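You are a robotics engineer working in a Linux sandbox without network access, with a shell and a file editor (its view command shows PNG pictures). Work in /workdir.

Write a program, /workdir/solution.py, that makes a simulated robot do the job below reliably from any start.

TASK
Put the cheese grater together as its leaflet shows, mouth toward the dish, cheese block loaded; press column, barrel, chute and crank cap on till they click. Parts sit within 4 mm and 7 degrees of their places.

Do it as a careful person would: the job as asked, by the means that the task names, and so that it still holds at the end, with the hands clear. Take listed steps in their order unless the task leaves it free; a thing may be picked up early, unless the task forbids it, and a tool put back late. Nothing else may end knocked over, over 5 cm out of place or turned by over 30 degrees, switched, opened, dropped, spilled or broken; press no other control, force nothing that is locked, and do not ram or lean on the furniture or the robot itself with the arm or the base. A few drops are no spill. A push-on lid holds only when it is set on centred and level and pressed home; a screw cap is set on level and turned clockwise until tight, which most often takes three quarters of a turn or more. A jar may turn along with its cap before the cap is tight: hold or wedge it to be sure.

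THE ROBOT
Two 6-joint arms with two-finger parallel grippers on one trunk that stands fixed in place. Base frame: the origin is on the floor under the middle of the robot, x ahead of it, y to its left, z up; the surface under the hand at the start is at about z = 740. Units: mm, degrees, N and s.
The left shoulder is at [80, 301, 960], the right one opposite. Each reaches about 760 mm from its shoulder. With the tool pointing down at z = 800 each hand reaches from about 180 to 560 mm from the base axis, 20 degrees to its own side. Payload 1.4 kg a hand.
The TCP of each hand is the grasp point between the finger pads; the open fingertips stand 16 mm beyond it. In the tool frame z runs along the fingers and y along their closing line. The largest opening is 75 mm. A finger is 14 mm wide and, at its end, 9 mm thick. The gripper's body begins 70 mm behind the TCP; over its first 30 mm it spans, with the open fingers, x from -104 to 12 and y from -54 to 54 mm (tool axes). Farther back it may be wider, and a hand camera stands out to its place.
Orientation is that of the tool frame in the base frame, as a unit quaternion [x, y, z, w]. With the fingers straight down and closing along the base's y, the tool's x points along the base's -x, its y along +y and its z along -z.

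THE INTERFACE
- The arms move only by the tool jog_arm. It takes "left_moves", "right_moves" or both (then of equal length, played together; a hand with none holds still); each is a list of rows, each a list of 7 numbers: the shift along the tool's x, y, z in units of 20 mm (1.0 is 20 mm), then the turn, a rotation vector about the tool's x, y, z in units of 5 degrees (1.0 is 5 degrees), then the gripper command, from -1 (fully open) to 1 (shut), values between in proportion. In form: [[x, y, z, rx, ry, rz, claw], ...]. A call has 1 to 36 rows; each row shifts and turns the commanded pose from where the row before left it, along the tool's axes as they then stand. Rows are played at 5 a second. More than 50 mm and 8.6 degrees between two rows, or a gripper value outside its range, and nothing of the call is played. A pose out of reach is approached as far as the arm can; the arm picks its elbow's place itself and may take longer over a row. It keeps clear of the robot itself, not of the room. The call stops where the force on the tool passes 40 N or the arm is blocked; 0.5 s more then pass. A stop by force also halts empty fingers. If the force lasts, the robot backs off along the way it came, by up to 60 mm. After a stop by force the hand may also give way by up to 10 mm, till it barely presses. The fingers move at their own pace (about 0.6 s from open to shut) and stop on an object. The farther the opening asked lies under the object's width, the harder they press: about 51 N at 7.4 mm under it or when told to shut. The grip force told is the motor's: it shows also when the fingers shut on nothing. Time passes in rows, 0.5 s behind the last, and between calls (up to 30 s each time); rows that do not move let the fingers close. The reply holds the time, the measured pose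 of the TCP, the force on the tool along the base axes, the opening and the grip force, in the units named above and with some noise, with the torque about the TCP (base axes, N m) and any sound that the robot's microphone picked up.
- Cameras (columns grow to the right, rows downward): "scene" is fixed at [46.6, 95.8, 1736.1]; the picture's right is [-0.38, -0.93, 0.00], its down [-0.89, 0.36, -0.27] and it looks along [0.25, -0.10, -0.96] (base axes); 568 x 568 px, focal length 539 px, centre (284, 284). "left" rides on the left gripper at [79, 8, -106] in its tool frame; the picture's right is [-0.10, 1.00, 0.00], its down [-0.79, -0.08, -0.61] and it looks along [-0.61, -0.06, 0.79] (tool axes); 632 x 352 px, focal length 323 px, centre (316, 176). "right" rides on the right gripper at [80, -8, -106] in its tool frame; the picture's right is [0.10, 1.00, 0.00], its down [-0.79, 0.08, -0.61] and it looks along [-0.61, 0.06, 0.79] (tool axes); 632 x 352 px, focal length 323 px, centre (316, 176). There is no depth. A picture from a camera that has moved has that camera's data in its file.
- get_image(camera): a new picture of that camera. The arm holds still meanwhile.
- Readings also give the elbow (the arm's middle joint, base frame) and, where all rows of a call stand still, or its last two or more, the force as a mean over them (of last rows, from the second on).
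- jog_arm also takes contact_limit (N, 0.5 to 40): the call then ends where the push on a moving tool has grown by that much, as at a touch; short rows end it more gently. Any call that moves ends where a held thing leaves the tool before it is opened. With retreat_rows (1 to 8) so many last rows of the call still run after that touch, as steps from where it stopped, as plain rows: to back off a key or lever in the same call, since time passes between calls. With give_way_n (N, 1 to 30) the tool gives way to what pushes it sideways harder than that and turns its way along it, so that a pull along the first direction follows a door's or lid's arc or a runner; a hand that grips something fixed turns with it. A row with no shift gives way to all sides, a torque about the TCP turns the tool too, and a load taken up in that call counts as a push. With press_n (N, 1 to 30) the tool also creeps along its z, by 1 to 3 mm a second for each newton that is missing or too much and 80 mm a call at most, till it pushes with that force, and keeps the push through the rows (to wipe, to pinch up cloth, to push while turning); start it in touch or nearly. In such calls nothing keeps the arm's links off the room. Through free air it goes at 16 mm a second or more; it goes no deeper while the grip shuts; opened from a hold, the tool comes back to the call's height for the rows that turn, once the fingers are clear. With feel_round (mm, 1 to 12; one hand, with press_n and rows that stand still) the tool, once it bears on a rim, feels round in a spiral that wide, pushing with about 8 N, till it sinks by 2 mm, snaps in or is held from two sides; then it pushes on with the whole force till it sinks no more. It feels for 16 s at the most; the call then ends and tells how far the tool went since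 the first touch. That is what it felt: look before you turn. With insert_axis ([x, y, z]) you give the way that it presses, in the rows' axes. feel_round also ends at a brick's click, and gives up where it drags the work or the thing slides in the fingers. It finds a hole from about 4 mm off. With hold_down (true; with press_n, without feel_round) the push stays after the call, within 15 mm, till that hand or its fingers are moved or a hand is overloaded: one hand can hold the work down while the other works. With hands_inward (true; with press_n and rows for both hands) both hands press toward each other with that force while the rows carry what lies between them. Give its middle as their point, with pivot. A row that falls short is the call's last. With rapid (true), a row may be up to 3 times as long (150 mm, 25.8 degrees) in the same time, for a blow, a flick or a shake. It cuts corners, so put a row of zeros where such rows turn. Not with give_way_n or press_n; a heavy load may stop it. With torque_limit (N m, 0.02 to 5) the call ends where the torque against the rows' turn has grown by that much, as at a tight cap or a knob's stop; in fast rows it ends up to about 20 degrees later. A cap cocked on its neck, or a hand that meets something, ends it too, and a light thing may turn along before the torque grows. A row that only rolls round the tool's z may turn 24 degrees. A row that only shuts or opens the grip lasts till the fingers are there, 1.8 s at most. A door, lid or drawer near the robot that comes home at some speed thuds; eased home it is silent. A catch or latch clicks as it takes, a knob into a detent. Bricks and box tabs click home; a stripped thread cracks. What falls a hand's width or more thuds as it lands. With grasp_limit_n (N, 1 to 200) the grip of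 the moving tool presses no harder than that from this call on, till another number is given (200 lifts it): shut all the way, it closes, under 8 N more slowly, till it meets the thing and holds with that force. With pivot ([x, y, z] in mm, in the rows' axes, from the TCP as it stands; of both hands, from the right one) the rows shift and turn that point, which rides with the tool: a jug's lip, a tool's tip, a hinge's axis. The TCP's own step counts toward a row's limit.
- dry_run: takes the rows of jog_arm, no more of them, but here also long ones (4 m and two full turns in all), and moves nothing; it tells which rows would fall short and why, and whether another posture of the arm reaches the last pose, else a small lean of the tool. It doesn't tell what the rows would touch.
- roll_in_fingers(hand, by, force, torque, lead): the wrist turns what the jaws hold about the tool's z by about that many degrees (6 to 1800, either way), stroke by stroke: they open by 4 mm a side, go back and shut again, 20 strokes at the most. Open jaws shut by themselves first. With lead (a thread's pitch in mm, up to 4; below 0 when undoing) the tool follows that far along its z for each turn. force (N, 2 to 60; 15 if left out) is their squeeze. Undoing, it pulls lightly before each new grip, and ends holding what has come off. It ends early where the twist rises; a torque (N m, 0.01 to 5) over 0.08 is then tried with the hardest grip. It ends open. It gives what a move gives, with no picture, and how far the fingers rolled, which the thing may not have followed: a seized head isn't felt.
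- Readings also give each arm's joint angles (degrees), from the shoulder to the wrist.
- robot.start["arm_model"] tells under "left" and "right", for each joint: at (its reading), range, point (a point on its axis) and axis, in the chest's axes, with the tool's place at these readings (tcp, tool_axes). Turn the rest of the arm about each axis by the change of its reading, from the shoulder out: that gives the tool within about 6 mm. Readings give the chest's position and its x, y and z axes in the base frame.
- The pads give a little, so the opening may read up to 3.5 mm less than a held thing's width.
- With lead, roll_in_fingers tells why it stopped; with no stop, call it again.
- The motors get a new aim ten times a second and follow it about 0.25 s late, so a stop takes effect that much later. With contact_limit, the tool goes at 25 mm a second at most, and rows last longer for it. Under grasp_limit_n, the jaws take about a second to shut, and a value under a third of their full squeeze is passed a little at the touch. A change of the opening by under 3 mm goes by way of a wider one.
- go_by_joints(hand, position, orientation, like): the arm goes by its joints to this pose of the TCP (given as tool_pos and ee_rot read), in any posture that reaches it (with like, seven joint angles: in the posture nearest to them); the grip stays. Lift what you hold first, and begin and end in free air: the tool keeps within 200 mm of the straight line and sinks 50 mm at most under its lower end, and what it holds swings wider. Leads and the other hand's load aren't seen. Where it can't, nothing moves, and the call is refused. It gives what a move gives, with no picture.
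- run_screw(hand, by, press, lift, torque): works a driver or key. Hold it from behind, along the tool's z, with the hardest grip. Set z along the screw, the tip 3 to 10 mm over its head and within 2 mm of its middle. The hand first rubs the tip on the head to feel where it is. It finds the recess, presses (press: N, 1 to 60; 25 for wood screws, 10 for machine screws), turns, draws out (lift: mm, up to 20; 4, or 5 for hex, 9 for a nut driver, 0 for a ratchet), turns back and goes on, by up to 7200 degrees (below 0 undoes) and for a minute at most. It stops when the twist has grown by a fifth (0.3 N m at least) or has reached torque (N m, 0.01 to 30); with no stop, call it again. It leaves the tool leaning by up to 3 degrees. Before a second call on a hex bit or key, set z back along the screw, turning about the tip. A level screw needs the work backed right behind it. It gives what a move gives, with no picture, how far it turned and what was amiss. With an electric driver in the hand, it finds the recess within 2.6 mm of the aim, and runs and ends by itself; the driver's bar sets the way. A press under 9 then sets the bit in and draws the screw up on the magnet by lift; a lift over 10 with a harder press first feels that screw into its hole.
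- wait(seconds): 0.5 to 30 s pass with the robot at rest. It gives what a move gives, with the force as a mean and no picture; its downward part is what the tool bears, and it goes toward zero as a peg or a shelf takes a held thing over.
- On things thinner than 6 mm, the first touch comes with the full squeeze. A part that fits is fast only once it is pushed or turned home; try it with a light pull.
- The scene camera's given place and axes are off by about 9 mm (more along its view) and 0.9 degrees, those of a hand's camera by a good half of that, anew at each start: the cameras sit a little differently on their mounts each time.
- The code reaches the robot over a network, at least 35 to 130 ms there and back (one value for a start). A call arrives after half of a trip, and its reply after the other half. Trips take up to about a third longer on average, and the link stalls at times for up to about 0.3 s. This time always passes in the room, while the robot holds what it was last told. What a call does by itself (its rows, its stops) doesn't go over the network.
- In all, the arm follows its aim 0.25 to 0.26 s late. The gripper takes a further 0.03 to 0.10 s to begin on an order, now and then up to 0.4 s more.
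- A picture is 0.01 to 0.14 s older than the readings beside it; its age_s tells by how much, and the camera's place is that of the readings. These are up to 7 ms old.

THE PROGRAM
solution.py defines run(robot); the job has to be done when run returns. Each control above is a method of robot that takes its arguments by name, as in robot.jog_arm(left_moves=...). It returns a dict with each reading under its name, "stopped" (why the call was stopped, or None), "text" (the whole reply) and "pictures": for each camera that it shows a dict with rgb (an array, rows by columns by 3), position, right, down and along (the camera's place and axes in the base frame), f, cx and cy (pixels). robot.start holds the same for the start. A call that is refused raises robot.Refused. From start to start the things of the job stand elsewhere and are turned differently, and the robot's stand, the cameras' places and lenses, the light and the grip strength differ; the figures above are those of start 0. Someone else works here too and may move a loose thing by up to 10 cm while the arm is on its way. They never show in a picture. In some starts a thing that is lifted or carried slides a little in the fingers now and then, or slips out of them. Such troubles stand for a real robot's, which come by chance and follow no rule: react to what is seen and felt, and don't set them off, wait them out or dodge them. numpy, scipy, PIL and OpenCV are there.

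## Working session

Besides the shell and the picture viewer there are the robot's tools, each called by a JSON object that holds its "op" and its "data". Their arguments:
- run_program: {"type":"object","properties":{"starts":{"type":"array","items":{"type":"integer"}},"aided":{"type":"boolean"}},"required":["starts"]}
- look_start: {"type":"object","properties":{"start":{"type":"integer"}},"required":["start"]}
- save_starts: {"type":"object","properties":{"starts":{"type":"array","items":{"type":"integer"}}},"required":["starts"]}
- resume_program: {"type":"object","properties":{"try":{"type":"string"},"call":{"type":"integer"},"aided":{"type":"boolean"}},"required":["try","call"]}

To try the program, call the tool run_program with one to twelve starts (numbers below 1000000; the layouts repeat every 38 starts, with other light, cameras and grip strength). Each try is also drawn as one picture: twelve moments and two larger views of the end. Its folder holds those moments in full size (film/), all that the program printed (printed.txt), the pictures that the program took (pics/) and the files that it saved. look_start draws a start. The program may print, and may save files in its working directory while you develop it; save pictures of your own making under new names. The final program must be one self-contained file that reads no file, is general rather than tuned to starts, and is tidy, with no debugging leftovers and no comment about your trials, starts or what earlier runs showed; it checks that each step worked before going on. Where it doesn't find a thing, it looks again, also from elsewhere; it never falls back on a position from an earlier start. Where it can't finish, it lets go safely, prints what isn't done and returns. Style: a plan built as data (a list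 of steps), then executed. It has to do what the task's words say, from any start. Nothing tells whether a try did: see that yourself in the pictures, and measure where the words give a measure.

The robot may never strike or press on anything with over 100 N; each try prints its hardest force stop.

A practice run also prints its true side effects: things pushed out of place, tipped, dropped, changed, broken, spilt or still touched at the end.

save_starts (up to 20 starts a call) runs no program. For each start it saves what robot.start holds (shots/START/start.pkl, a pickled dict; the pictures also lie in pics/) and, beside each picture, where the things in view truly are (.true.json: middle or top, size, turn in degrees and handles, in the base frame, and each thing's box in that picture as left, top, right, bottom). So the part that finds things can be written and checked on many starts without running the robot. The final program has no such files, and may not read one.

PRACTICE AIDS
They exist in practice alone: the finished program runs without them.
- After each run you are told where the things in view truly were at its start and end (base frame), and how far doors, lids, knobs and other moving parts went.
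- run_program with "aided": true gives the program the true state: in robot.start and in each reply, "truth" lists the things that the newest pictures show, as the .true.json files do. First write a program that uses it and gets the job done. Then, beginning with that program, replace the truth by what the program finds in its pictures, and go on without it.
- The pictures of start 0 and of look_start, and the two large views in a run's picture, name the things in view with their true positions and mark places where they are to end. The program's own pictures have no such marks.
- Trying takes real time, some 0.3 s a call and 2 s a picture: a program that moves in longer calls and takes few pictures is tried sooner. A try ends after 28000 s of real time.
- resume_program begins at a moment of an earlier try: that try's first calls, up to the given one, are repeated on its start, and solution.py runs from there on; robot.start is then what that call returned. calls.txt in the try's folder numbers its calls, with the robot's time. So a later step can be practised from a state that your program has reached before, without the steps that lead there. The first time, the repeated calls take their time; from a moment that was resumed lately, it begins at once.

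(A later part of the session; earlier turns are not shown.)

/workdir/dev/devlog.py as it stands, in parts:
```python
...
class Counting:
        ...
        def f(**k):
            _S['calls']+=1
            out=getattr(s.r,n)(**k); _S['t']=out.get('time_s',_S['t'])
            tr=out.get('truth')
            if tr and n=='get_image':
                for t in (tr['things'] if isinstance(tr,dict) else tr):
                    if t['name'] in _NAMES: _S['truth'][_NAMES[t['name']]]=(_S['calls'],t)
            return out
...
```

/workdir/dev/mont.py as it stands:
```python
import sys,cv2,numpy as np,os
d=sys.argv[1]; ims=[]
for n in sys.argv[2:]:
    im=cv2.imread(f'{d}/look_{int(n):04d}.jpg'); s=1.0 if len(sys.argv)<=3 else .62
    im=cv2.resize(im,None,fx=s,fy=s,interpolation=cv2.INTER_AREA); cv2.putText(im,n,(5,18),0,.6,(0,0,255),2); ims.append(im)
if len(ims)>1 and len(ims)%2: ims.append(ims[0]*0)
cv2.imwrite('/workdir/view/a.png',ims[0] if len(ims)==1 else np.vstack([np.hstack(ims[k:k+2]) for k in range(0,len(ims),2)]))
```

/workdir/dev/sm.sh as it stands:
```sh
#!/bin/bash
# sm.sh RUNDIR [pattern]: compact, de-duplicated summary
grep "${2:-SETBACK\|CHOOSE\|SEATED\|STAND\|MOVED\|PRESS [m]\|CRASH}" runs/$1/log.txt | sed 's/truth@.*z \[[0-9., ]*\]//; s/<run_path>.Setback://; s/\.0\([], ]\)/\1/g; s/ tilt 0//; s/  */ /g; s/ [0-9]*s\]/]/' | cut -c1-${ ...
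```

```bash
cd /workdir && awk -F'[][ ]' '$2>=880 && $2<1003' runs/037_start277/log.txt | grep -v "stops so far" | cut -c1-210 | head -150
```

```text
[880 1230s]  jog l 2 sum [ 0.7  0.2 -1.  -0.   0.1  0. ] at [ 365.6 -128.2  760.5] F [ 1.2 -1.  -0.1] gap 33.8  
[880 1230s]   step l miss [-0.6 -0.2  0.3] 0.2 lag [ 0.1 -0.2  0.2  0.7 -0.5 -0.2]
[881 1232s]  jog l 3 sum [0. 0. 0. 0. 0. 0.] at [ 365.1 -128.6  760.3] F [-1.3  1.6  0.3] gap 19.7 {'grasp_limit_n': 200} 
[882 1233s]  jog l 3 sum [-13.    2.4 -20.   -0.   -0.2   0.1] at [ 367.  -126.1  779.6] F [ 0.3 -1.1 -2.1] gap 19.7  
[882 1233s]   step l miss [-1.9 -2.5  3.2] 0.5 lag [ 0.2 -0.7  0.2  0.4 -0.4 -0.4]
[883 1234s]  jog l 3 sum [-12.7  -2.5 -23.8   0.5  -0.3   0.1] at [ 365.8 -129.6  807.1] F [ 1.2 -0.9 -2.6] gap 19.7  
[883 1234s]   step l miss [-0.7  1.  -1.7] 0.4 lag [ 0.1  0.1 -0.3  1.1 -0.4 -0.3]
[884 1235s]  jog l 1 sum [0. 0. 0. 0. 0. 0.] at [ 365.6 -129.3  807.2] F [ 0.7 -0.5 -2.2] gap 19.7  
[885 1235s] LOOK l hopper:0.77/275/3 chute:0.74/109/3 cap:0.92/52/2 dish:0.61/27/0 | miss [] lost []
[885 1235s]    held [   6.8   -0.    18.6  -23.  -145.9    6.8]
[886 1241s]  jog l 24 sum [-111.9  283.4 -191.5   34.    25.8 -111.9] at [378.5 156.3 866.6] F [-0.1  0.3  1.8] gap 19.7  
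[887 1242s]  jog l 1 sum [0. 0. 0. 0. 0. 0.] at [378.4 156.3 866.6] F [-0.6 -0.8  1.9] gap 19.7  
[888 1242s] LOOK l column:0.84/91/2 chute:0.82/237/4 foot:0.79/201/1 crank:0.78/155/2 drum:0.52/21/0 barrel:0.82/89/1 pusher:0.64/69/1 cap:0.79/51/2 | miss [] lost []
[888 1242s]    held [   8.     0.1   16.8  -22.7 -144.3    7.4]
[889 1244s]  jog r 3 sum [0. 0. 0. 0. 0. 0.] at [ 243.2 -299.8 1080.4] F [ 0.7 -0.3 -0.7] gap 74.8  
[890 1248s]  jog r 18 sum [-257.4  348.6  155.4    2.6  -16.4  -58. ] at [313.1  86.1 934.7] F [-0.6  1.   1.1] gap 74.8  
[891 1249s]  jog r 1 sum [0. 0. 0. 0. 0. 0.] at [313.   86.2 934.5] F [-0.8  0.6  2.5] gap 74.8  
[892 1249s] LOOK r barrel:0.83/194/3 crank:0.85/29/1 cap:0.79/84/10 | miss [] lost []
[892 1249s] backing [28.2]
[893 1251s]  jog r 3 sum [0. 0. 0. 0. 0. 0.] at [312.5  87.3 935.5] F [-0.9  1.1  1.5] gap 46.8  
[894 1255s]  jog r 17 sum [115.4 -76.2 -19.4 -43.  -28.9   3.8] at [343.2 -14.6 865.7] F [-1.3 -1.5  0.7] gap 46.8  
[895 1256s]  jog r 1 sum [0. 0. 0. 0. 0. 0.] at [343.3 -14.8 865.7] F [-1.8 -0.6  0.6] gap 46.8  
[896 1256s] LOOK r barrel:0.68/122/3 pusher:0.79/147/1 drum:0.98/135/2 column:0.88/47/0 | miss [] lost []
[897 1258s]  jog r 2 sum [-3.7  0.7  5.1  0.2  0.2  0.8] at [343.5 -10.2 864.4] F [-2.4 -2.1  1.3] gap 46.8  
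[897 1258s]   step r miss [1.8 1.2 1.1] 0.7 lag [ 0.1  0.3 -0.5  0.6  0.5  0.2]
[898 1259s]  jog r 2 sum [-7.8 -3.   6.5  0.8 -0.9 -1.2] at [348.1  -1.4 867.8] F [ 0.4 -0.4  2.4] gap 46.8  
[898 1259s]   step r miss [-1.9 -1.6 -2.8] 0.7 lag [ 0.1  0.2 -0.   0.   0.5  0.3]
[899 1260s]  jog r 2 sum [ 1.1  2.4  4.9 -0.2  1.1  0.4] at [348.4   2.6 865.1] F [-3.6 -5.2  1.4] gap 46.8  
[899 1260s]   step r miss [-1.2  0.6 -0.1] 0.3 lag [ 0.3  0.  -0.2  1.   0.5  0.4]
[900 1261s]  jog r 2 sum [-1.4  0.4 -0.4 -0.  -0.1 -0.1] at [348.3   2.8 865. ] F [-0.8 -3.6 -1.2] gap 46.8  
[900 1261s]   step r miss [-1.   0.5 -0.1] 0.3 lag [ 0.1 -0.1  0.   0.3  0.2  0.5]
[901 1262s]  jog r 2 sum [ 0.4  1.3 -0.1 -0.1  0.1 -0. ] at [348.    2.8 865. ] F [ 3.  -0.3 -1.5] gap 46.8  
[901 1262s]   step r miss [-0.8  0.5 -0. ] 0.5 lag [ 0.1 -0.1  0.2  0.2  0.1  0.5]
[902 1263s]  jog r 2 sum [-1.3 -0.5  2.  -0.1 -0.1 -0.1] at [347.8   3.4 863.8] F [-4.  -6.   1.3] gap 46.8  
[902 1263s]   slide r short -0.2 left -0.1 push 0.0 res 6.7 side [-0.5  0.1  1.3] F [-4.  -6.   1.3] lag [ 0.1  0.2 -0.1 -0.3 -0.3  0.5]
[903 1264s]  jog r 2 sum [-2.5  0.4  0.3 -0.6 -1.1 -0.4] at [347.8   3.2 863.5] F [-0.2 -3.6  2.4] gap 46.8  
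[903 1264s]   slide r short -0.0 left -0.0 push 1.0 res 3.6 side [-0.6  0.1  1.6] F [-0.2 -3.6  2.4] lag [-0.1  0.2  0.1 -1.3 -1.4  0.5]
[904 1265s]  jog r 2 sum [-0.  -0.2  0.2  0.1 -0.  -0. ] at [347.6   3.4 863.5] F [ 1.5 -3.1  1.8] gap 46.8  
[904 1265s]   slide r short -0.2 left -0.2 push 1.0 res 2.8 side [-0.3  0.1  1.5] F [ 1.5 -3.1  1.8] lag [-0.1  0.2 -0.  -1.2 -1.4  0.5]
[905 1266s]  jog l 3 sum [ 2.9 -2.4  6.5  0.8 -0.6  0.5] at [377.1 149.1 865.5] F [ 3.2  2.7 -2. ] gap 19.7  
[905 1266s]   step l miss [-0.7 -0.4 -0.2] 0.5 lag [ 0.1 -0.2  0.3 -0.3 -0.5  0.8]
[906 1267s]  jog l 3 sum [ 2.8  0.6  6.7  0.1 -0.1 -1. ] at [375.3 142.2 864.1] F [ 3.4  2.8 -3. ] gap 19.7  
[906 1267s]   step l miss [-0.6 -0.3  0.4] 0.6 lag [ 0.1 -0.1 -0.   0.1 -0.4  0.4]
[907 1268s]  jog l 1 sum [0. 0. 0. 0. 0. 0.] at [375.4 142.1 864.3] F [ 2.5  1.4 -3.6] gap 19.7  
[908 1268s] LOOK l column:0.86/84/1 chute:0.82/237/1 foot:0.82/212/1 drum:0.57/21/0 dish:0.72/15/0 barrel:0.77/113/1 cap:0.77/51/3 pusher:0.67/50/1 | miss ['crank'] lost [] crank(s0.72 n137 u1 c0.42 v0.70)
[908 1268s]    held [   7.6    0.1   17.7  -22.4 -144.4    7.6]
[909 1270s]  jog l 2 sum [ 0.5 -0.4  2.8  0.2 -0.1  0.2] at [376.6 139.7 863.6] F [ 2.8  1.3 -1.7] gap 19.7  
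[909 1270s]   step l miss [-1.6  0.3 -0. ] 0.4 lag [ 0.  -0.3  0.5 -0.6 -0.4  0.6]
[910 1271s]  jog l 2 sum [-0.7  1.9  3.  -0.5 -1.6  0.2] at [374.4 136.7 864.5] F [ 3.   1.6 -2.1] gap 19.7  
[910 1271s]   step l miss [ 0.   0.5 -1.4] 0.8 lag [ 0.2 -0.1 -0.3  0.3  1.2  0.3]
[911 1272s]  jog l 2 sum [ 1.4  0.5  1.9 -0.8 -0.5 -0.6] at [373.9 133.5 863.5] F [ 1.4  0.5 -3.2] gap 19.7  
[911 1272s]   step l miss [ 0.2  0.9 -0.7] 0.5 lag [ 0.  -0.2 -0.2  0.8  0.9  0.3]
[912 1273s]  jog l 2 sum [-1.   1.9 -0.5 -0.  -0.3 -0.2] at [373.  134.4 863.1] F [ 3.9  1.2 -1.7] gap 19.7  
[912 1273s]   step l miss [ 1.   0.  -0.2] 0.5 lag [-0.2 -0.2  0.1  0.6  0.7  0. ]
[913 1274s]  jog l 2 sum [-0.5 -0.8  1.7 -0.2  0.   0.2] at [373.2 133.4 863.2] F [-0.8 -0.1 -0.9] gap 19.7  
[913 1274s]   step l miss [ 0.8  1.  -0.2] 0.4 lag [ 0.   0.1 -0.2  0.4  0.6  0. ]
[913 1274s] PRESS lined cap left 10.8 [-0.3  0.5 10.8 -0.1  0.1  0.4] F [-0.8 -0.1 -0.9] clicks 2 0
[914 1275s]  jog l 2 sum [ 0.8 -1.5  1.6  0.6 -0.2  0.7] at [374.1 132.8 863.1] F [ 2.3  3.9 -1.8] gap 19.7  
[914 1275s]   slide l short 10.5 left 10.8 push 0.0 res 4.3 side [-0.4  0.1 -0.1] F [ 2.3  3.9 -1.8] lag [ 0.1 -0.2  0.4 -1.   0.4  0.9]
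[915 1276s]  jog l 2 sum [ 4.4 -0.8  0.1  0.3  1.1  0.1] at [374.3 132.4 863.3] F [ 0.8  5.1 -1.2] gap 19.7  
[915 1276s]   slide l short 10.2 left 10.7 push 1.5 res 5.2 side [-0.7  0.1 -0.2] F [ 0.8  5.1 -1.2] lag [ 0.3 -0.1  0.3 -0.6 -0.8  0.9]
[916 1277s]  jog l 2 sum [-0.6  1.2  1.4 -0.1  0.3 -0.4] at [374.4 132.1 863.5] F [0.  5.5 0.7] gap 19.7  
[916 1277s]   slide l short 9.9 left 10.8 push 2.0 res 5.4 side [-0.8  0.2 -0.4] F [0.  5.5 0.7] lag [ 0.4  0.3  0.4 -0.7 -1.1  0.9]
[917 1278s]  jog l 2 sum [-0.2 -0.1  0.1  0.  -0.1  0.1] at [374.5 132.  863.4] F [1.1 6.3 1. ] gap 19.7  
[917 1278s]   slide l short 9.8 left 11.0 push 2.0 res 6.4 side [-0.9  0.2 -0.3] F [1.1 6.3 1. ] lag [ 0.4  0.2  0.5 -0.7 -1.   1. ]
[917 1278s] PRESS touched cap left 11.0 [-0.2 -1.   9.8  0.2 -0.3 -0.4] F [1.1 6.3 1. ] clicks 2 0
[918 1279s]  jog l 2 sum [-0.6  3.  -0.4 -0.7 -0.1 -1.1] at [374.1 132.2 863. ] F [1.1 4.2 2.4] gap 19.7  
[918 1279s]   feel short 9.9 left 10.8 res 4.3 drag 0.9 want [ 0.5 -0.1 -0.1] at [ 0.6 -0.1 -0.1] F [1.1 4.2 2.4] 0.3
[919 1280s]  jog l 2 sum [ 2.8 -3.5 -1.5  0.4  0.6  0.4] at [374.6 132.2 863.6] F [-1.2  5.4 -1.7] gap 19.7  
[919 1280s]   feel short 10.0 left 11.0 res 5.0 drag 1.4 want [ 0.3 -0.1  0.7] at [ 1.  -0.2  0.5] F [-1.2  5.4 -1.7] 0.3
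[920 1281s]  jog l 2 sum [ 0.9  3.5 -0.1 -0.3 -0.2 -0.4] at [373.9 131.9 863.4] F [ 4.4  6.5 -1.4] gap 19.7  
[920 1281s]   feel short 9.5 left 11.0 res 7.3 drag 2.1 want [-0.7  0.1  0.7] at [ 0.4 -0.1  0.4] F [ 4.4  6.5 -1.4] 0.2
[921 1282s]  jog l 2 sum [-2.4  4.   1.5 -0.4 -0.2  0.3] at [372.2 131.9 862.1] F [5.1 5.6 0.4] gap 19.7  
[921 1282s]   feel short 9.2 left 10.7 res 6.6 drag 1.7 want [-1.1  0.2 -0.2] at [-1.1  0.2 -0.9] F [5.1 5.6 0.4] 0.4
[922 1283s]  jog l 2 sum [-4.6 -5.   0.5  0.4 -1.3  1.3] at [374.3 132.  862. ] F [-2.2  4.4  0.7] gap 19.7  
[922 1283s]   feel short 9.8 left 11.0 res 3.8 drag 0.0 want [-0.7  0.1 -1. ] at [ 0.8 -0.2 -1.2] F [-2.2  4.4  0.7] 0.7
[923 1284s]  jog l 2 sum [ 3.7 -0.6 -1.   0.2  0.9 -0.2] at [374.4 131.8 862.3] F [-1.2  5.  -0.4] gap 19.7  
[923 1284s]   feel short 9.6 left 10.9 res 4.6 drag 1.1 want [ 0.2 -0.1 -1.4] at [ 0.9 -0.2 -0.8] F [-1.2  5.  -0.4] 0.7
[924 1285s]  jog l 2 sum [-2.3 -4.5  0.6  0.8 -0.2  0.4] at [375.8 131.9 861.5] F [-3.8  3.9  2.3] gap 19.7  
[924 1285s]   feel short 10.0 left 11.0 res 3.0 drag 0.0 want [ 1.1 -0.2 -1. ] at [ 2.3 -0.5 -1.7] F [-3.8  3.9  2.3] 0.8
[925 1286s]  jog l 2 sum [ 2.9  2.  -0.6 -0.7  0.6 -1.5] at [376.7 131.3 862.5] F [-2.8  3.4  0.3] gap 19.7  
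[925 1286s]   feel short 9.6 left 10.4 res 2.7 drag 0.8 want [ 1.6 -0.3 -0.1] at [ 3.1 -0.7 -0.7] F [-2.8  3.4  0.3] 0.7
[926 1287s]  jog l 2 sum [ 2.9  0.3 -1.8  0.2  0.2 -0.1] at [375.8 131.8 863.1] F [ 2.7  4.3 -1.4] gap 19.7  
[926 1287s]   feel short 9.9 left 11.0 res 4.8 drag 1.4 want [ 1.4 -0.3  0.9] at [ 2.3 -0.5 -0. ] F [ 2.7  4.3 -1.4] 0.4
[927 1288s]  jog l 2 sum [ 1.1  1.5  0.1 -0.2  0.2  0.9] at [375.2 131.3 863.1] F [ 4.6  5.7 -2.4] gap 19.7  
[927 1288s]   feel short 9.3 left 10.7 res 6.6 drag 2.4 want [ 0.8 -0.2  1.6] at [ 1.7 -0.4 -0.1] F [ 4.6  5.7 -2.4] 0.5
[928 1289s]  jog l 2 sum [ 1.6  0.7 -0.8  0.1  0.3 -0.1] at [374.5 131.5 864.2] F [ 4.5  4.5 -2.6] gap 19.7  
[928 1289s]   feel short 9.3 left 10.7 res 5.4 drag 3.0 want [-0.2  0.   1.9] at [ 1.1 -0.2  1.1] F [ 4.5  4.5 -2.6] 0.6
[929 1290s]  jog l 2 sum [-0.5  3.3  0.5 -0.5 -0.3 -0.3] at [372.5 131.7 863.6] F [ 4.9  4.9 -1.9] gap 19.7  
[929 1290s]   feel short 9.1 left 10.6 res 5.8 drag 3.2 want [-1.1  0.2  1.6] at [-0.8  0.2  0.5] F [ 4.9  4.9 -1.9] 0.6
[930 1291s]  jog l 2 sum [-0.8  1.4  1.1 -0.   0.3 -0.2] at [372.  131.6 862.9] F [2.9 4.  1.2] gap 19.7  
[930 1291s]   feel short 8.9 left 10.2 res 4.5 drag 3.5 want [-1.8  0.4  0.9] at [-1.3  0.3 -0.2] F [2.9 4.  1.2] 0.5
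[931 1292s]  jog l 2 sum [-1.2  1.8  1.1 -0.2 -0.3  0. ] at [370.8 131.9 863.2] F [-0.8  3.7  0.8] gap 19.7  
[931 1292s]   feel short 8.9 left 10.1 res 3.4 drag 2.5 want [-2.1  0.4 -0.1] at [-2.6  0.6  0.1] F [-0.8  3.7  0.8] 0.4
[932 1293s]  jog l 2 sum [-9.9 -4.8  1.9  0.6 -2.5  0.6] at [372.7 131.9 861.4] F [-1.2  4.2  2.7] gap 19.7  
[932 1293s]   feel short 9.3 left 10.7 res 3.8 drag 1.0 want [-1.9  0.4 -1. ] at [-0.6  0.1 -1.8] F [-1.2  4.2  2.7] 0.8
[933 1294s]  jog l 2 sum [ 6.4  1.  -1.9 -0.3  1.7 -0.3] at [372.8 131.8 861.8] F [-2.1  3.1  0.9] gap 19.7  
[933 1294s]   feel short 9.2 left 10.4 res 2.6 drag 1.9 want [-1.3  0.3 -1.8] at [-0.6  0.1 -1.4] F [-2.1  3.1  0.9] 0.5
[934 1295s]  jog l 2 sum [-7.4 -2.3  1.7  0.2 -1.6  1.3] at [374.3 132.  859.2] F [-2.5  1.8  3.1] gap 19.7  
[934 1295s]   feel short 9.8 left 10.9 res 1.2 drag 0.0 want [-0.4  0.1 -2.3] at [ 0.7 -0.2 -4. ] F [-2.5  1.8  3.1] 0.8
[935 1296s]  jog l 2 sum [ 7.4 -0.4 -2.2  0.2  1.9 -0.6] at [374.4 131.9 860.2] F [-1.4  2.6 -0.4] gap 19.7  
[935 1296s]   feel short 9.7 left 10.7 res 2.2 drag 0.4 want [ 0.5 -0.1 -2.3] at [ 0.8 -0.2 -3. ] F [-1.4  2.6 -0.4] 0.8
[936 1297s]  jog l 2 sum [-1.2 -2.2  0.5 -0.1  0.1 -1.5] at [375.1 131.5 860.8] F [-3.8  3.5  1.3] gap 19.7  
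[936 1297s]   feel short 9.4 left 10.6 res 2.6 drag 0.5 want [ 1.4 -0.3 -2. ] at [ 1.6 -0.4 -2.4] F [-3.8  3.5  1.3] 0.5
[937 1298s]  jog l 2 sum [ 0.8 -1.  -0.7  0.   0.1 -0.1] at [375.6 131.7 861.7] F [-1.7  2.6  0.9] gap 19.7  
[937 1298s]   feel short 9.7 left 10.9 res 2.2 drag 0.4 want [ 2.1 -0.5 -1.3] at [ 2.  -0.5 -1.4] F [-1.7  2.6  0.9] 0.6
[938 1299s]  jog l 2 sum [ 0.8 -2.7 -0.7  0.7 -0.4  1.3] at [375.8 131.3 861.6] F [ 3.3  4.9 -1.4] gap 19.7  
[938 1299s]   feel short 9.4 left 11.0 res 5.5 drag 1.5 want [ 2.5 -0.5 -0.3] at [ 2.4 -0.5 -1.5] F [ 3.3  4.9 -1.4] 0.6
[938 1299s] PRESS missed cap left 11.0 [ 1.7 -2.3  9.4  0.1 -0.5 -0.3] F [ 3.3  4.9 -1.4] clicks 2 0
[939 1300s]  jog l 2 sum [-2.2  1.4  0.4 -0.3 -0.6  0.1] at [376.  131.3 861.5] F [-0.2  4.1 -1.2] gap 19.7  
[940 1301s]  jog l 2 sum [-1.8  0.6  0.2 -0.2 -0.5  0.3] at [376.2 131.6 861.2] F [-0.4  2.3 -0.2] gap 19.7  
[941 1302s]  jog l 2 sum [-1.5  1.8 -5.4 -0.   0.6 -0.2] at [376.1 136.  861.6] F [-2.  -0.8  0.2] gap 19.7  
[941 1302s]   step l miss [-0.2  0.4  0.4] 0.4 lag [-0.2  0.4 -0.6  1.4 -0.8 -1.1]
[942 1303s]  jog l 2 sum [-1.1  1.1 -4.7 -0.1  0.5 -0.4] at [376.3 141.6 863.7] F [-3.  -1.7  2.5] gap 19.7  
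[942 1303s]   step l miss [-0.8 -0.4 -0.8] 0.5 lag [-0.1  0.3  0.1  0.2 -0.8 -0.1]
[943 1304s]  jog l 1 sum [0. 0. 0. 0. 0. 0.] at [376.3 141.6 863.6] F [-3.1 -0.7  1.5] gap 19.7  
[944 1304s] LOOK l foot:0.79/145/1 column:0.88/84/1 chute:0.82/237/1 drum:0.62/21/0 crank:0.69/132/7 barrel:0.75/114/1 pusher:0.69/51/1 cap:0.82/51/1 | miss [] lost []
[944 1304s]    held [   8.5    0.1   16.3  -22.3 -143.6    7.8]
[945 1306s]  jog l 2 sum [ 1.7 -2.6  2.3  0.5 -0.3  0.2] at [375.2 137.7 863.4] F [ 2.8  1.4 -2.4] gap 19.7  
[945 1306s]   step l miss [ 0.2  1.  -0.1] 0.3 lag [-0.  -0.1  0.  -0.2 -0.6  0.3]
[946 1306s]  jog l 2 sum [-2.3  1.2  2.8 -0.4 -1.6  0. ] at [375.2 136.  863.6] F [ 1.8  0.7 -2.2] gap 19.7  
[946 1306s]   step l miss [-0.2  0.3 -0.9] 0.8 lag [-0.  -0.3  0.4 -0.7  0.9  1. ]
[947 1308s]  jog l 2 sum [ 1.   0.6  2.9 -0.1 -0.6 -0.4] at [374.1 133.3 862.6] F [ 3.2  1.6 -1.8] gap 19.7  
[947 1308s]   step l miss [ 0.4  0.5 -0.3] 0.4 lag [ 0.1 -0.2  0.1 -0.6  0.7  0.9]
[947 1308s] PRESS lined cap left 11.9 [-0.3  0.2 11.5  0.2  0.  -0.3] F [ 3.2  1.6 -1.8] clicks 2 0
[948 1308s]  jog l 2 sum [ 0.7 -0.   1.3  0.1 -0.  -0.2] at [374.  132.5 862.2] F [ 3.6  2.5 -2.5] gap 19.7  
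[948 1308s]   slide l short 10.7 left 11.2 push 0.0 res 3.2 side [ 0. -0.  0.] F [ 3.6  2.5 -2.5] lag [ 0.1 -0.2  0.2 -0.6  0.7  0.7]
[949 1310s]  jog l 2 sum [ 0.9 -0.6  0.8  0.  -0.   0.2] at [374.3 131.7 862.1] F [ 2.6  5.6 -0.7] gap 19.7  
[949 1310s]   slide l short 10.0 left 11.0 push 0.0 res 6.0 side [-0.5  0.1  0.2] F [ 2.6  5.6 -0.7] lag [ 0.2 -0.3  0.2 -0.5  0.6  0.5]
[950 1310s]  jog l 2 sum [ 4.1 -0.5  0.   0.2  1.3 -0.1] at [374.5 131.4 862.1] F [ 2.5  6.7 -1.7] gap 19.7  
[950 1310s]   slide l short 9.7 left 11.0 push 1.5 res 7.1 side [-0.7  0.2  0.2] F [ 2.5  6.7 -1.7] lag [ 0.3 -0.1 -0.   0.1 -0.7  0.3]
[951 1312s]  jog l 2 sum [ 0.5  2.   1.1 -0.7  0.3 -1.2] at [374.3 130.5 862.3] F [ 1.1  6.5 -1.4] gap 19.7  
[951 1312s]   slide l short 8.7 left 10.4 push 2.0 res 6.6 side [-0.8  0.2 -0.1] F [ 1.1  6.5 -1.4] lag [ 0.3  0.2 -0.3  1.1 -0.8 -0. ]
[952 1312s]  jog l 2 sum [ 0.2  1.1  0.7 -0.   0.   1. ] at [374.1 130.2 862.1] F [ 0.8  7.5 -0.1] gap 19.7  
[952 1312s]   slide l short 8.4 left 10.5 push 2.0 res 7.5 side [-0.6  0.1  0.2] F [ 0.8  7.5 -0.1] lag [ 0.3  0.2 -0.1  0.9 -0.7 -0.8]
[952 1312s] PRESS touched cap left 10.5 [ 0.2 -0.6  8.4 -0.3  0.1  0.3] F [ 0.8  7.5 -0.1] clicks 2 0
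[953 1314s]  jog l 2 sum [ 0.1 -0.4 -0.2 -0.   0.1  0. ] at [374.8 130.2 862.8] F [-2.7  3.9  0.9] gap 19.7  
[953 1314s]   feel short 8.6 left 10.3 res 3.2 drag 1.1 want [ 0.5 -0.1 -0.2] at [ 1.1 -0.2  0.5] F [-2.7  3.9  0.9] 0.3
[954 1314s]  jog l 2 sum [ 1.2 -1.8 -1.1  0.7 -0.1  1.4] at [374.6 130.1 862.6] F [ 4.   6.  -2.7] gap 19.7  
[954 1314s]   feel short 8.5 left 10.7 res 6.7 drag 2.1 want [ 0.3 -0.1  0.7] at [ 1.  -0.2  0.3] F [ 4.   6.  -2.7] 1.0
[955 1316s]  jog l 2 sum [ 1.4  3.  -0.4 -0.7  0.3 -1.2] at [373.6 130.1 862.8] F [ 5.1  6.4 -1.8] gap 19.7  
[955 1316s]   feel short 8.2 left 10.7 res 7.3 drag 2.5 want [-0.7  0.1  0.7] at [ 0.1 -0.   0.5] F [ 5.1  6.4 -1.8] 0.9
[956 1316s]  jog l 2 sum [-5.9  5.7  2.7 -0.9 -1.4 -0.5] at [372.1 130.9 861.4] F [1.  2.4 2.8] gap 19.7  
[956 1316s]   feel short 8.7 left 10.5 res 2.5 drag 1.5 want [-1.1  0.2 -0.1] at [-1.5  0.3 -0.9] F [1.  2.4 2.8] 0.4
[957 1318s]  jog l 2 sum [  0.9 -11.   -1.8   1.8   0.5   1. ] at [374.1 130.5 861.2] F [-0.7  7.   0.7] gap 19.7  
[957 1318s]   feel short 8.8 left 11.1 res 6.7 drag 0.0 want [-0.7  0.1 -1. ] at [ 0.4 -0.1 -1.2] F [-0.7  7.   0.7] 0.4
[958 1318s]  jog l 2 sum [-0.   2.8  0.8 -0.2  0.4 -1.1] at [374.2 130.4 860.9] F [0.2 5.6 1.2] gap 19.7  
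[958 1318s]   feel short 8.7 left 10.9 res 5.5 drag 0.2 want [ 0.2 -0.  -1.4] at [ 0.6 -0.1 -1.5] F [0.2 5.6 1.2] 0.4
[959 1320s]  jog l 2 sum [ 1.7 -0.8 -0.4 -0.4  0.2 -0.5] at [374.7 130.4 861.9] F [-2.2  4.   0.9] gap 19.7  
[959 1320s]   feel short 8.8 left 10.7 res 3.4 drag 0.0 want [ 1.1 -0.2 -1. ] at [ 1.1 -0.2 -0.5] F [-2.2  4.   0.9] 0.3
```

```bash
cd /workdir && cat dev/devlog.py | head -120
```

```text
# dev-only logging
import pickle, time, io, base64, traceback, zlib, re
np.set_printoptions(precision=1, suppress=True, linewidth=250)
_NAMES={'grater foot':'foot','cheese dish':'dish','grater column':'column','grater barrel':'barrel','grater drum':'drum','grater crank':'crank','crank cap':'cap','feed chute':'chute','cheese block':'cheese','cheese pusher':'pusher'}
_S=dict(calls=0,truth={},f=None,t=0,n=0)
def P(*a):
    if _S['f'] is None: _S['f']=open('log.txt','w')
    print(f"[{_S['calls']} {_S['t']:.0f}s]",*a,file=_S['f'],flush=True)
def DEBUG(*a): pass
def DOUBT(p,m,own):
    if not (m.support>p.support+(-0.1 if own>.6 else .15) and m.surprise<30) and (m.sighting.share>.4): _S.setdefault('doubt',[]).append(f'{p.name}(s{m.support:.2f} n{m.count} u{m.surprise:.0f} c{own:.2f} v{m.sighting.share:.2f})')
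class Counting:
    def __init__(s,r): s.r=r; s.start=r.start; s.Refused=r.Refused
    def __getattr__(s,n):
        def f(**k):
            _S['calls']+=1
            out=getattr(s.r,n)(**k); _S['t']=out.get('time_s',_S['t'])
            tr=out.get('truth')
            if tr and n=='get_image':
                for t in (tr['things'] if isinstance(tr,dict) else tr):
                    if t['name'] in _NAMES: _S['truth'][_NAMES[t['name']]]=(_S['calls'],t)
            return out
        return f
def _fmt(T): return f"{T[:3,3]} yaw {yaw_of(T):.0f} tilt {np.degrees(np.arccos(np.clip(T[2,2],-1,1))):.0f}"
def _tr(n):
    if n not in _S['truth']: return ''
    c,t=_S['truth'][n]; return f"truth@{c} {t['centre']} yaw {t['yaw']} tilt {t['tilt']} z {t['foot_top_z']}"
def LOG(kind,c,*a):
    if kind=='jog':
        rows,opt,r=a
        for h in c.hands:
            if h.held: _S.setdefault('was',{}).pop(h.held.name,None)
        for k,v in rows.items():
            h=c.hands[k.startswith('right')]; v=np.array(v); W=h.world()
            P(' jog',h.name[0],len(v),'sum',(v[:,:6].sum(0)*c.ROW),'at',W[:3,3],'F',h.force,'gap',h.gap,opt or '',r['stopped'] or '')
        t=[l for l in r['text'].splitlines() if l and not re.match(r'(left|right|time|chest|truth)',l)]
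        if t: P('   text:',' | '.join(t)[:400])
    elif kind=='look':
        h,view,m=a; seen=inv(h.camera.world())
        P('LOOK',h.name[0],' '.join(f'{n}:{x.support:.2f}/{x.count}/{x.surprise:.0f}' for n,x in m.items()),'| miss',[p.name for p in c.parts.values() if p.misses and p.known()],'lost',[p.name for p in c.parts.values() if not p.known()],*_S.pop('doubt',[]))
        for n,(k,t) in _S['truth'].items():
            p=c.parts[n]; was=_S.setdefault('was',{}).get(n)
            if p.bearer is not None and not (was and was[2] is p.bearer): _S['was'].pop(n,None); was=None
            if p.bearer in c.hands: continue
            if was and (norm(np.subtract(was[1],t['centre']))>6 or n=='foot' and abs(was[3]-t['yaw'])>3): P('MOVED',n,was[0],was[1],was[3],'->',k,t['centre'],t['yaw'],'tilt',t['tilt'])
            if k==_S['calls'] or was: _S['was'][n]=(k,t['centre'],p.bearer,t['yaw'])
        if h.held: P('   held',to_step(h.held.local))
        im=cv2.resize(view.rgb[:,:,::-1],None,fx=2,fy=2,interpolation=cv2.INTER_CUBIC); kn=c.scene.known()
        for p in kn:
            at=seen@p.world(); s=Sighting(view,p.shape,at,[(o.shape,seen@o.world()) for o in kn if o is not p],reach=3)
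            if not len(s.points): continue
            for q,w in zip(view.project(apply(at,s.points))*2+.5,s.equations(at,1.0)[2]):
                cv2.circle(im,(int(q[0]*16),int(q[1]*16)),14,((0,255,0) if p.name in m else (0,255,255)) if w>.3 else (255,0,255),-1,cv2.LINE_AA,4)
        cv2.imwrite(f"look_{_S['calls']:04d}.jpg",im,[cv2.IMWRITE_JPEG_QUALITY,85])
    elif kind=='fingers':
        h,m=a; P('fingers',h.name,m and round(m.support,2),h.camera.local[:3,3])
    elif kind=='choose':
        p,taking,ending,stops,scores=a
        P('CHOOSE',p.name,_fmt(p.world()),_tr(p.name),f'take {taking.max():.0f} end {ending.max():.0f} direct {np.minimum(taking,ending.max(0)).max():.0f} stops {len(stops)} score {scores.max():.0f}')
    elif kind=='press':
        j,n=a; P('PRESS',n,j.part.name,f'left {j.track().left():.1f}',to_step(inv(j.base.world()@j.at)@j.part.world()),'F',j.hand.force,'clicks',c.clicks,c.pops)
    elif kind=='slide':
        t,=a; P('  slide',t.hand.name[0],f'short {t.short():.1f} left {t.left():.1f} push {t.push:.1f} res {-t.hand.force@t.way:.1f} side',t.miss()-t.way*t.short(),'F',t.hand.force,'lag',t.hand.lag)
    elif kind=='feel':
        t,w,d=a; P('  feel',f'short {t.short():.1f} left {t.left():.1f} res {-t.hand.force@t.way:.1f} drag {d:.1f} want',w,'at',w-t.aside(),'F',t.hand.force,f'{apart(t.end,t.hand.world())[1]:.1f}')
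    elif kind=='step':
        h,t,p=a; P('  step',h.name[0],'miss',apply(t,p)-apply(h.world(),p),f'{apart(t,h.world())[1]:.1f}','lag',h.lag)
    elif kind=='seated':
        p,at=a; P('SEATED',p.name,p in c.seated,p in c.snapped,to_step(inv(at)@p.local) if p.bearer else 'OFF',_tr(p.name),'|',_tr(p.bearer.name) if p.bearer else '')
    elif kind=='stand': P('STAND',_fmt(a[0]),'->',_fmt(a[1]),[p.name for p in a[2]],_tr('foot'))
    elif kind=='SETBACK': P('SETBACK',' < '.join(re.findall(r', in (\w+)',a[0])[::-1]),'::',a[0].strip().splitlines()[-1][-150:])
    elif kind=='rolled': P('ROLLED',_fmt(a[0].world()),'x',a[0].world()[:3,0]*57.3,_tr('drum'))
    else: P(kind,*a)
class _Pk(pickle.Pickler):
    def persistent_id(s,o):
        if isinstance(o,type) and globals().get(o.__name__) is o and o.__module__==Shape.__module__: return ('class',o.__name__)
        if isinstance(o,(Counting,View,Grasps,Move)): return ('none',)
        if isinstance(o,Shape): return ('none',)
    def reducer_override(s,o):
        if type(o).__module__==Shape.__module__ and not isinstance(o,type): return (object.__new__,(type(o),),o.__dict__)
        return NotImplemented
class _Un(pickle.Unpickler):
    def persistent_load(s,i): return globals()[i[1]] if i[0]=='class' else None
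def CHECKPOINT(c,tag):
    b=io.BytesIO(); _Pk(b).dump((c,_S['calls'])); open(f"ck_{_S['calls']:04d}.bin",'wb').write(zlib.compress(b.getvalue())); P('STEP',tag,*(['ROOM',round(c.room.wall),round(c.room.leaflet),round(c.room.mill),[len(b) for b in c.room.borders.values()]] if 'dish' in tag or 'end'==tag else []),f'clicks {c.clicks}-{c.pops}/{len(c.snapped)}')
def RESTORE(robot,blob):
    c,_S['calls']=_Un(io.BytesIO(zlib.decompress(base64.b64decode(blob)))).load(); c.robot=robot; sh=catalogue()
    for n,p in c.parts.items(): p.shape=sh[n]; p.rests[0]=HERE; p.over=shift(z=2*p.shape.middle[2])@spin(X,180); p.colours,p.shades,p.mark,p.period,p.support=LOOKS[n]; p.lay_at=getattr(p,"lay_at",HERE); p.lead=getattr(p,"lead",0)
    PATCH(c,robot); c.scene.shapes=sh; c.grasps={n:Grasps(n,sh[n]) for n in GRIPS}
    return c
def PATCH(c,robot): c.waiting=[]; c.pops_before=getattr(c,"pops_before",None) or {p:0 for p in c.parts.values()}
```

```bash
cd /workdir && rm -f view/a.png; python dev/mont.py runs/037_start277 888 892 908 944; for s in 277 278 268 270 272; do echo == $s; grep -n "held " runs/037_start$s/log.txt | awk -F'[][]' '{print $2,$4}' | awk '{print}' > /tmp/h.txt; W=170 dev/sm.sh 037_start$s 'PRESS.* cap\|SEATED crank\|SEATED cap\|SEATED drum\|CHOOSE cap' | grep -v "finished\|relaxed" | cut -c1-200| head -24; done
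```

```text
== 277
[694] SEATED drum True False [ 1.4 0.4 -0.7 0.2 0.8 0. ] 
[865] SEATED crank True False [-1. -0.7 -1.8 1. 5.3 -2.1] 
[865] CHOOSE cap [ 370.5 -131.4 739.8] yaw -12 take 35 end 32 direct 31 stops 1 score 32
[913] PRESS lined cap left 10.8 [-0.3 0.5 10.8 -0.1 0.1 0.4] F [-0.8 -0.1 -0.9] clicks 2 0
[917] PRESS touched cap left 11 [-0.2 -1. 9.8 0.2 -0.3 -0.4] F [1.1 6.3 1. ] clicks 2 0
[938] PRESS missed cap left 11 [ 1.7 -2.3 9.4 0.1 -0.5 -0.3] F [ 3.3 4.9 -1.4] clicks 2 0
[947] PRESS lined cap left 11.9 [-0.3 0.2 11.5 0.2 0. -0.3] F [ 3.2 1.6 -1.8] clicks 2 0
[952] PRESS touched cap left 10.5 [ 0.2 -0.6 8.4 -0.3 0.1 0.3] F [ 0.8 7.5 -0.1] clicks 2 0
[988] PRESS missed cap left 11.1 [ 4.1 -0.8 8.3 -0. -0.3 -0.2] F [ 0.7 5.2 -1.7] clicks 2 0
[997] PRESS lined cap left 12.7 [-0.2 -0.3 12.5 -0.2 0.4 -0.3] F [ 3.2 1.5 -1.7] clicks 2 0
[1002] PRESS touched cap left 10.8 [ 0.2 -0.5 9.4 -0.1 -0.1 -0.1] F [2.6 6.5 0.1] clicks 2 0
[1057] PRESS missed cap left 10.5 [ 2. 4.1 8.9 0.1 -0.3 -0.6] F [2.6 6.2 0.9] clicks 2 0
[1087] CHOOSE cap [449.8 -11.8 740. ] yaw 60 take 33 end 32 direct 21 stops 6 score 22
[1087] CHOOSE cap [449.8 -11.8 740. ] yaw 60 take 33 end 32 direct 27 stops 1 score 28
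[1137] PRESS lined cap left 11 [-0.8 -0.4 11. 0.3 -0. 0.4] F [-3.4 -0.5 0.9] clicks 2 0
[1142] PRESS touched cap left 9.1 [ 0.1 -0.5 8.2 -0.1 -0.1 0.1] F [-1.4 4.7 1.8] clicks 2 0
[1147] PRESS missed cap left 8.4 [ 1. -1.2 8. -0.1 -0.3 -0.6] F [-3.4 2.4 2.1] clicks 2 1
[1214] CHOOSE cap [454.1 -7.9 739.9] yaw 60 take 33 end 31 direct 22 stops 6 score 22
[1214] CHOOSE cap [454.1 -7.9 739.9] yaw 60 take 33 end 31 direct 30 stops 1 score 30
[1253] CHOOSE cap [454.4 -7.9 739.9] yaw 60 take 33 end 31 direct 30 stops 1 score 30
[1300] PRESS lined cap left 12 [-0.1 0.1 12. 0. -0.2 0. ] F [-2. -0.6 2.9] clicks 3 1
[1304] PRESS touched cap left 3.8 [ 0.3 0.1 3.8 0.1 -0.4 0.1] F [-2.3 0.1 1.7] clicks 3 1
[1309] PRESS engaged cap left 1.2 [ 0.3 -0.1 0.2 0.3 0. 0.2] F [0.1 6.4 2. ] clicks 3 1
[1324] SEATED cap True True [ 0.4 -0. 1.5 -0.2 1. -0. ] 
== 278
[638] SEATED drum True False [ 1.6 -0.2 -0. -0.2 -0.1 0. ] 
[839] SEATED crank True False [ 0.3 -0.4 -0.1 0.9 -0.9 -0.4] 
[839] CHOOSE cap [311.3 326. 740. ] yaw 5 take 35 end 33 direct 12 stops 61 score 16
[839] CHOOSE cap [311.3 326. 740. ] yaw 5 take 35 end 33 direct 12 stops 46 score 19
[878] CHOOSE cap [395. 203.9 740. ] yaw 60 take 35 end 33 direct 19 stops 36 score 20
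[878] CHOOSE cap [395. 203.9 740. ] yaw 60 take 35 end 33 direct 19 stops 36 score 23
[931] PRESS lined cap left 12.5 [ 0.5 0.5 12.5 0.3 -0.1 -0.4] F [1.2 0. 0.8] clicks 2 0
[937] PRESS touched cap left 10.7 [ 1.3 0.1 9.5 -0.1 -0.7 0.2] F [-2.4 -5.6 -1.2] clicks 2 0
[958] PRESS missed cap left 10.4 [-0.9 2. 9.7 0. -0.4 0. ] F [ 0.1 -1.1 -0.3] clicks 2 0
[967] PRESS lined cap left 11.8 [ 0.2 0.4 11.8 -0.4 0.2 0.4] F [-0.5 -0.2 -4.1] clicks 2 0
[972] PRESS touched cap left 10.6 [ 1.2 -1.3 8.5 -0.3 -0.4 -0.2] F [-4.8 -5.7 2.8] clicks 2 0
[1008] PRESS missed cap left 10.1 [-2.9 0.4 8.4 -0.3 -0.2 0.2] F [ 0.9 -3.3 -6.4] clicks 2 0
[1019] PRESS lined cap left 12.6 [ 0.4 0.5 12.2 0. 0.1 -0.1] F [-1. -0.2 -2.4] clicks 2 0
[1024] PRESS touched cap left 10.7 [ 1. -1. 9.1 0.2 -0.4 -0.2] F [-2.4 -6.1 2.5] clicks 2 0
[1079] PRESS missed cap left 10.4 [-1.4 -3.8 9. -0.2 0.1 -0. ] F [ 2.4 -2.9 -5.5] clicks 2 0
[1109] CHOOSE cap [472.9 -31.1 740. ] yaw 80 take 31 end 32 direct 15 stops 51 score 15
[1109] CHOOSE cap [472.9 -31.1 740. ] yaw 80 take 33 end 32 direct 25 stops 1 score 26
[1109] CHOOSE cap [472.9 -31.1 740. ] yaw 80 take 31 end 32 direct 23 stops 1 score 24
[1157] CHOOSE cap [473.4 -29.9 740. ] yaw 0 take 33 end 32 direct 23 stops 6 score 23
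[1200] PRESS lined cap left 11.3 [ 0.5 -0.5 11.3 -0.4 -0. -0.4] F [ 0.2 0.6 -0.4] clicks 2 0
[1204] PRESS touched cap left 3.6 [ 0.3 -1.2 3.6 -0.1 -0. -0.1] F [-2.5 -1.1 2.1] clicks 2 0
[1206] PRESS engaged cap left 2 [-0.1 -0.8 0.5 0.2 0.1 0.3] F [-5.2 -8. 3.1] clicks 2 0
[1219] SEATED cap True True [ 0.1 0.1 -2.2 0.1 0.7 -0. ] 
== 268
[757] SEATED drum True False [ 0.9 -0.1 -1.9 0.2 -0.5 -0. ] 
[876] SEATED crank True False [-0.2 0.4 0.4 -0.1 0. 2.5] 
[876] CHOOSE cap [558.2 -91.3 739.6] yaw 3 take 33 end 32 direct 24 stops 1 score 25
[920] PRESS lined cap left 11.8 [-0.2 0.2 11.8 -0. -0.2 0.1] F [-2. -1.1 2.9] clicks 2 0
[925] PRESS touched cap left 9.8 [ 1.3 -0.6 7.5 -0.2 -0.3 -0.1] F [ 0.1 -8.9 0.3] clicks 2 0
[946] PRESS missed cap left 9.2 [-0.6 1.5 6.9 0.1 -0.3 -0.3] F [-2.9 -5.2 -0.9] clicks 2 0
[954] PRESS lined cap left 12.1 [-0. 0. 12. -0. 0.2 -0. ] F [-1. -0.7 1.7] clicks 2 0
[959] PRESS touched cap left 3.2 [-1.7 0.2 3.2 -0.1 0.5 -0.2] F [ 0.1 1.1 -2.2] clicks 2 0
[963] PRESS engaged cap left 1.7 [-1.6 -0.8 -0.1 0.1 -0.1 -0.6] F [-2.8 -9.2 5.3] clicks 2 0
[989] SEATED cap True True [ 0.1 0.2 -1.4 0.2 0. -0. ] 
== 270
[677] SEATED drum True False [ 0.9 0.1 -1.4 -0.5 -0.4 -0. ] 
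[807] SEATED crank True False [-0.6 -0.5 -1.2 1. 3.6 -0.3] 
[807] CHOOSE cap [ 414.4 -104.3 739.7] yaw -4 take 35 end 32 direct 23 stops 1 score 23
[852] PRESS lined cap left 12 [-0.3 -0.5 12. 0.2 -0.2 0.8] F [-1.1 0.9 0.8] clicks 2 0
[861] PRESS touched cap left 8 [-0.2 -0.2 6.1 -0.6 0.1 -0.4] F [-0.3 -5.7 1.1] clicks 2 0
[882] PRESS missed cap left 8.2 [ 0.2 -2. 5.6 -0.1 0.2 0.1] F [-3.1 -4. 1.2] clicks 2 0
[891] PRESS lined cap left 11.6 [-0.3 0.2 11.6 0.1 -0.1 0.4] F [ 0.9 -0.9 -2. ] clicks 2 0
[897] PRESS touched cap left 8.1 [ 0.7 1.2 7.3 0.1 0.3 -0.6] F [-1.3 -3.8 -1.3] clicks 2 0
[924] PRESS engaged cap left 1.5 [ 1.9 -1.5 0.3 0.1 -0.1 0.1] F [ 3.4 -6. 0.7] clicks 2 0
[938] SEATED cap True True [ 0.7 -0. 0.9 -1.2 -2. 0.1] 
== 272
[535] SEATED drum True False [ 0.9 -0.5 -1.2 -0.3 -0.4 -0. ] 
[671] SEATED crank True False [-0.3 0.4 -1.7 -1. 3.1 1.3] 
[671] CHOOSE cap [ 507.4 -113.1 739.8] yaw 5 take 34 end 32 direct 32 stops 1 score 32
[714] PRESS lined cap left 12.8 [ 0.3 -0.3 12.8 0.4 0.2 0. ] F [-0.7 -2.1 1.3] clicks 2 0
[720] PRESS touched cap left 10.6 [ 0.1 -0.1 8.5 -0.2 0.2 -0.1] F [ 1.2 -9.7 -0.1] clicks 2 0
[741] PRESS missed cap left 9.7 [ 0.8 -1.3 7.7 0.5 0.1 0.3] F [-0.4 -5.9 -3.2] clicks 2 0
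[749] PRESS lined cap left 12 [-0.4 -0.3 11.8 -0. -0.1 0.1] F [ 1.4 -1.3 -0.3] clicks 2 0
[754] PRESS touched cap left 9.4 [-0.3 0.3 7.8 -0.1 0.4 0. ] F [-1.5 -6. -0.9] clicks 2 0
[783] PRESS engaged cap left 1.6 [-0.7 -2.3 -0.9 -0.3 0.5 -0.4] F [ 0.3 -8.1 0.3] clicks 2 0
[810] SEATED cap True True [-0. -0.2 0.4 -1.5 0.1 -0. ] 
```

View /workdir/view/a.png

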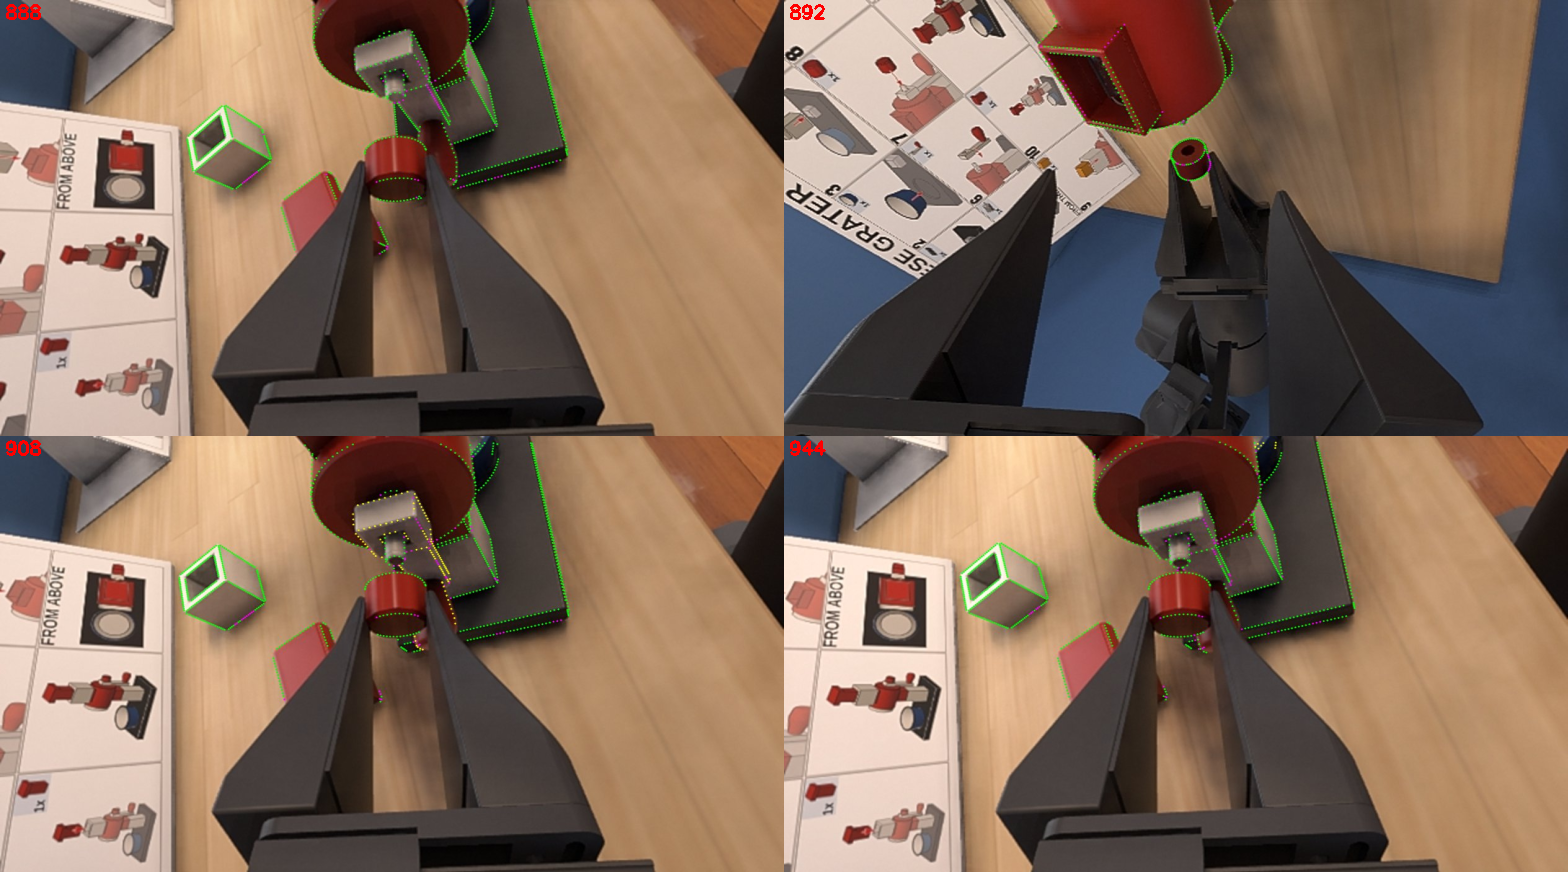

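```bash
cd /workdir && cat dev/pic.py; rm -f view/a.png; python - <<'E'
import cv2,numpy as np,glob,re
def looks(run,lo,hi):
    return [int(f[-8:-4]) for f in sorted(glob.glob(f'runs/{run}/look_*.jpg')) if lo<=int(f[-8:-4])<=hi]
print(looks('037_start277',900,1310)); print(looks('037_start278',910,1210))
ims=[]
for run,n,c in [('037_start277',908,(645,200)),('037_start277',944,(645,200)),('037_start277',994,(645,200))]:
    try:
        im=cv2.imread(f'runs/{run}/look_{n:04d}.jpg'); x,y=c
        ims.append(cv2.resize(im[y-110:y+130,x-110:x+110],None,fx=2.3,fy=2.3,interpolation=cv2.INTER_CUBIC))
    except Exception as e: print(n,e)
cv2.imwrite('view/a.png',np.hstack(ims))
E
```

```text
import sys,glob,json,os; sys.path.insert(0,'/workdir')
from solution import *
import solution
def pic(run,call):
    calls=[int(l.split()[0]) for l in open(f'/workdir/runs/{run}/calls.txt') if 'get_image' in l]
    files=sorted([f for f in glob.glob(f'/workdir/runs/{run}/pics/*.png') if not os.path.basename(f).startswith('000')],key=lambda f:int(os.path.basename(f).split('_')[0]))
    f=files[calls.index(call)]; j=json.load(open(f[:-4]+'.json'))
    v=View(cv2.imread(f)[:,:,::-1],j['f'],(j['cx']-.5,j['cy']-.5))
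    return v,pose(j['position'],Rotation.from_matrix(np.c_[j['right'],j['down'],j['along']]).as_matrix()),f
def ck(run,call):
    import base64
    return solution.RESTORE(None,base64.b64encode(open(f'/workdir/runs/{run}/ck_{call:04d}.bin','rb').read()))
[908, 944, 994, 1068, 1071, 1087, 1090, 1096, 1107, 1110, 1114, 1118, 1128, 1156, 1159, 1180, 1184, 1189, 1214, 1218, 1223, 1233, 1235, 1238, 1253, 1257, 1263, 1271, 1274, 1278, 1282, 1297]
[922, 963, 1015, 1092, 1095, 1109, 1114, 1119, 1130, 1132, 1135, 1150, 1154, 1157, 1160, 1165, 1173, 1176, 1180, 1184, 1195]
```

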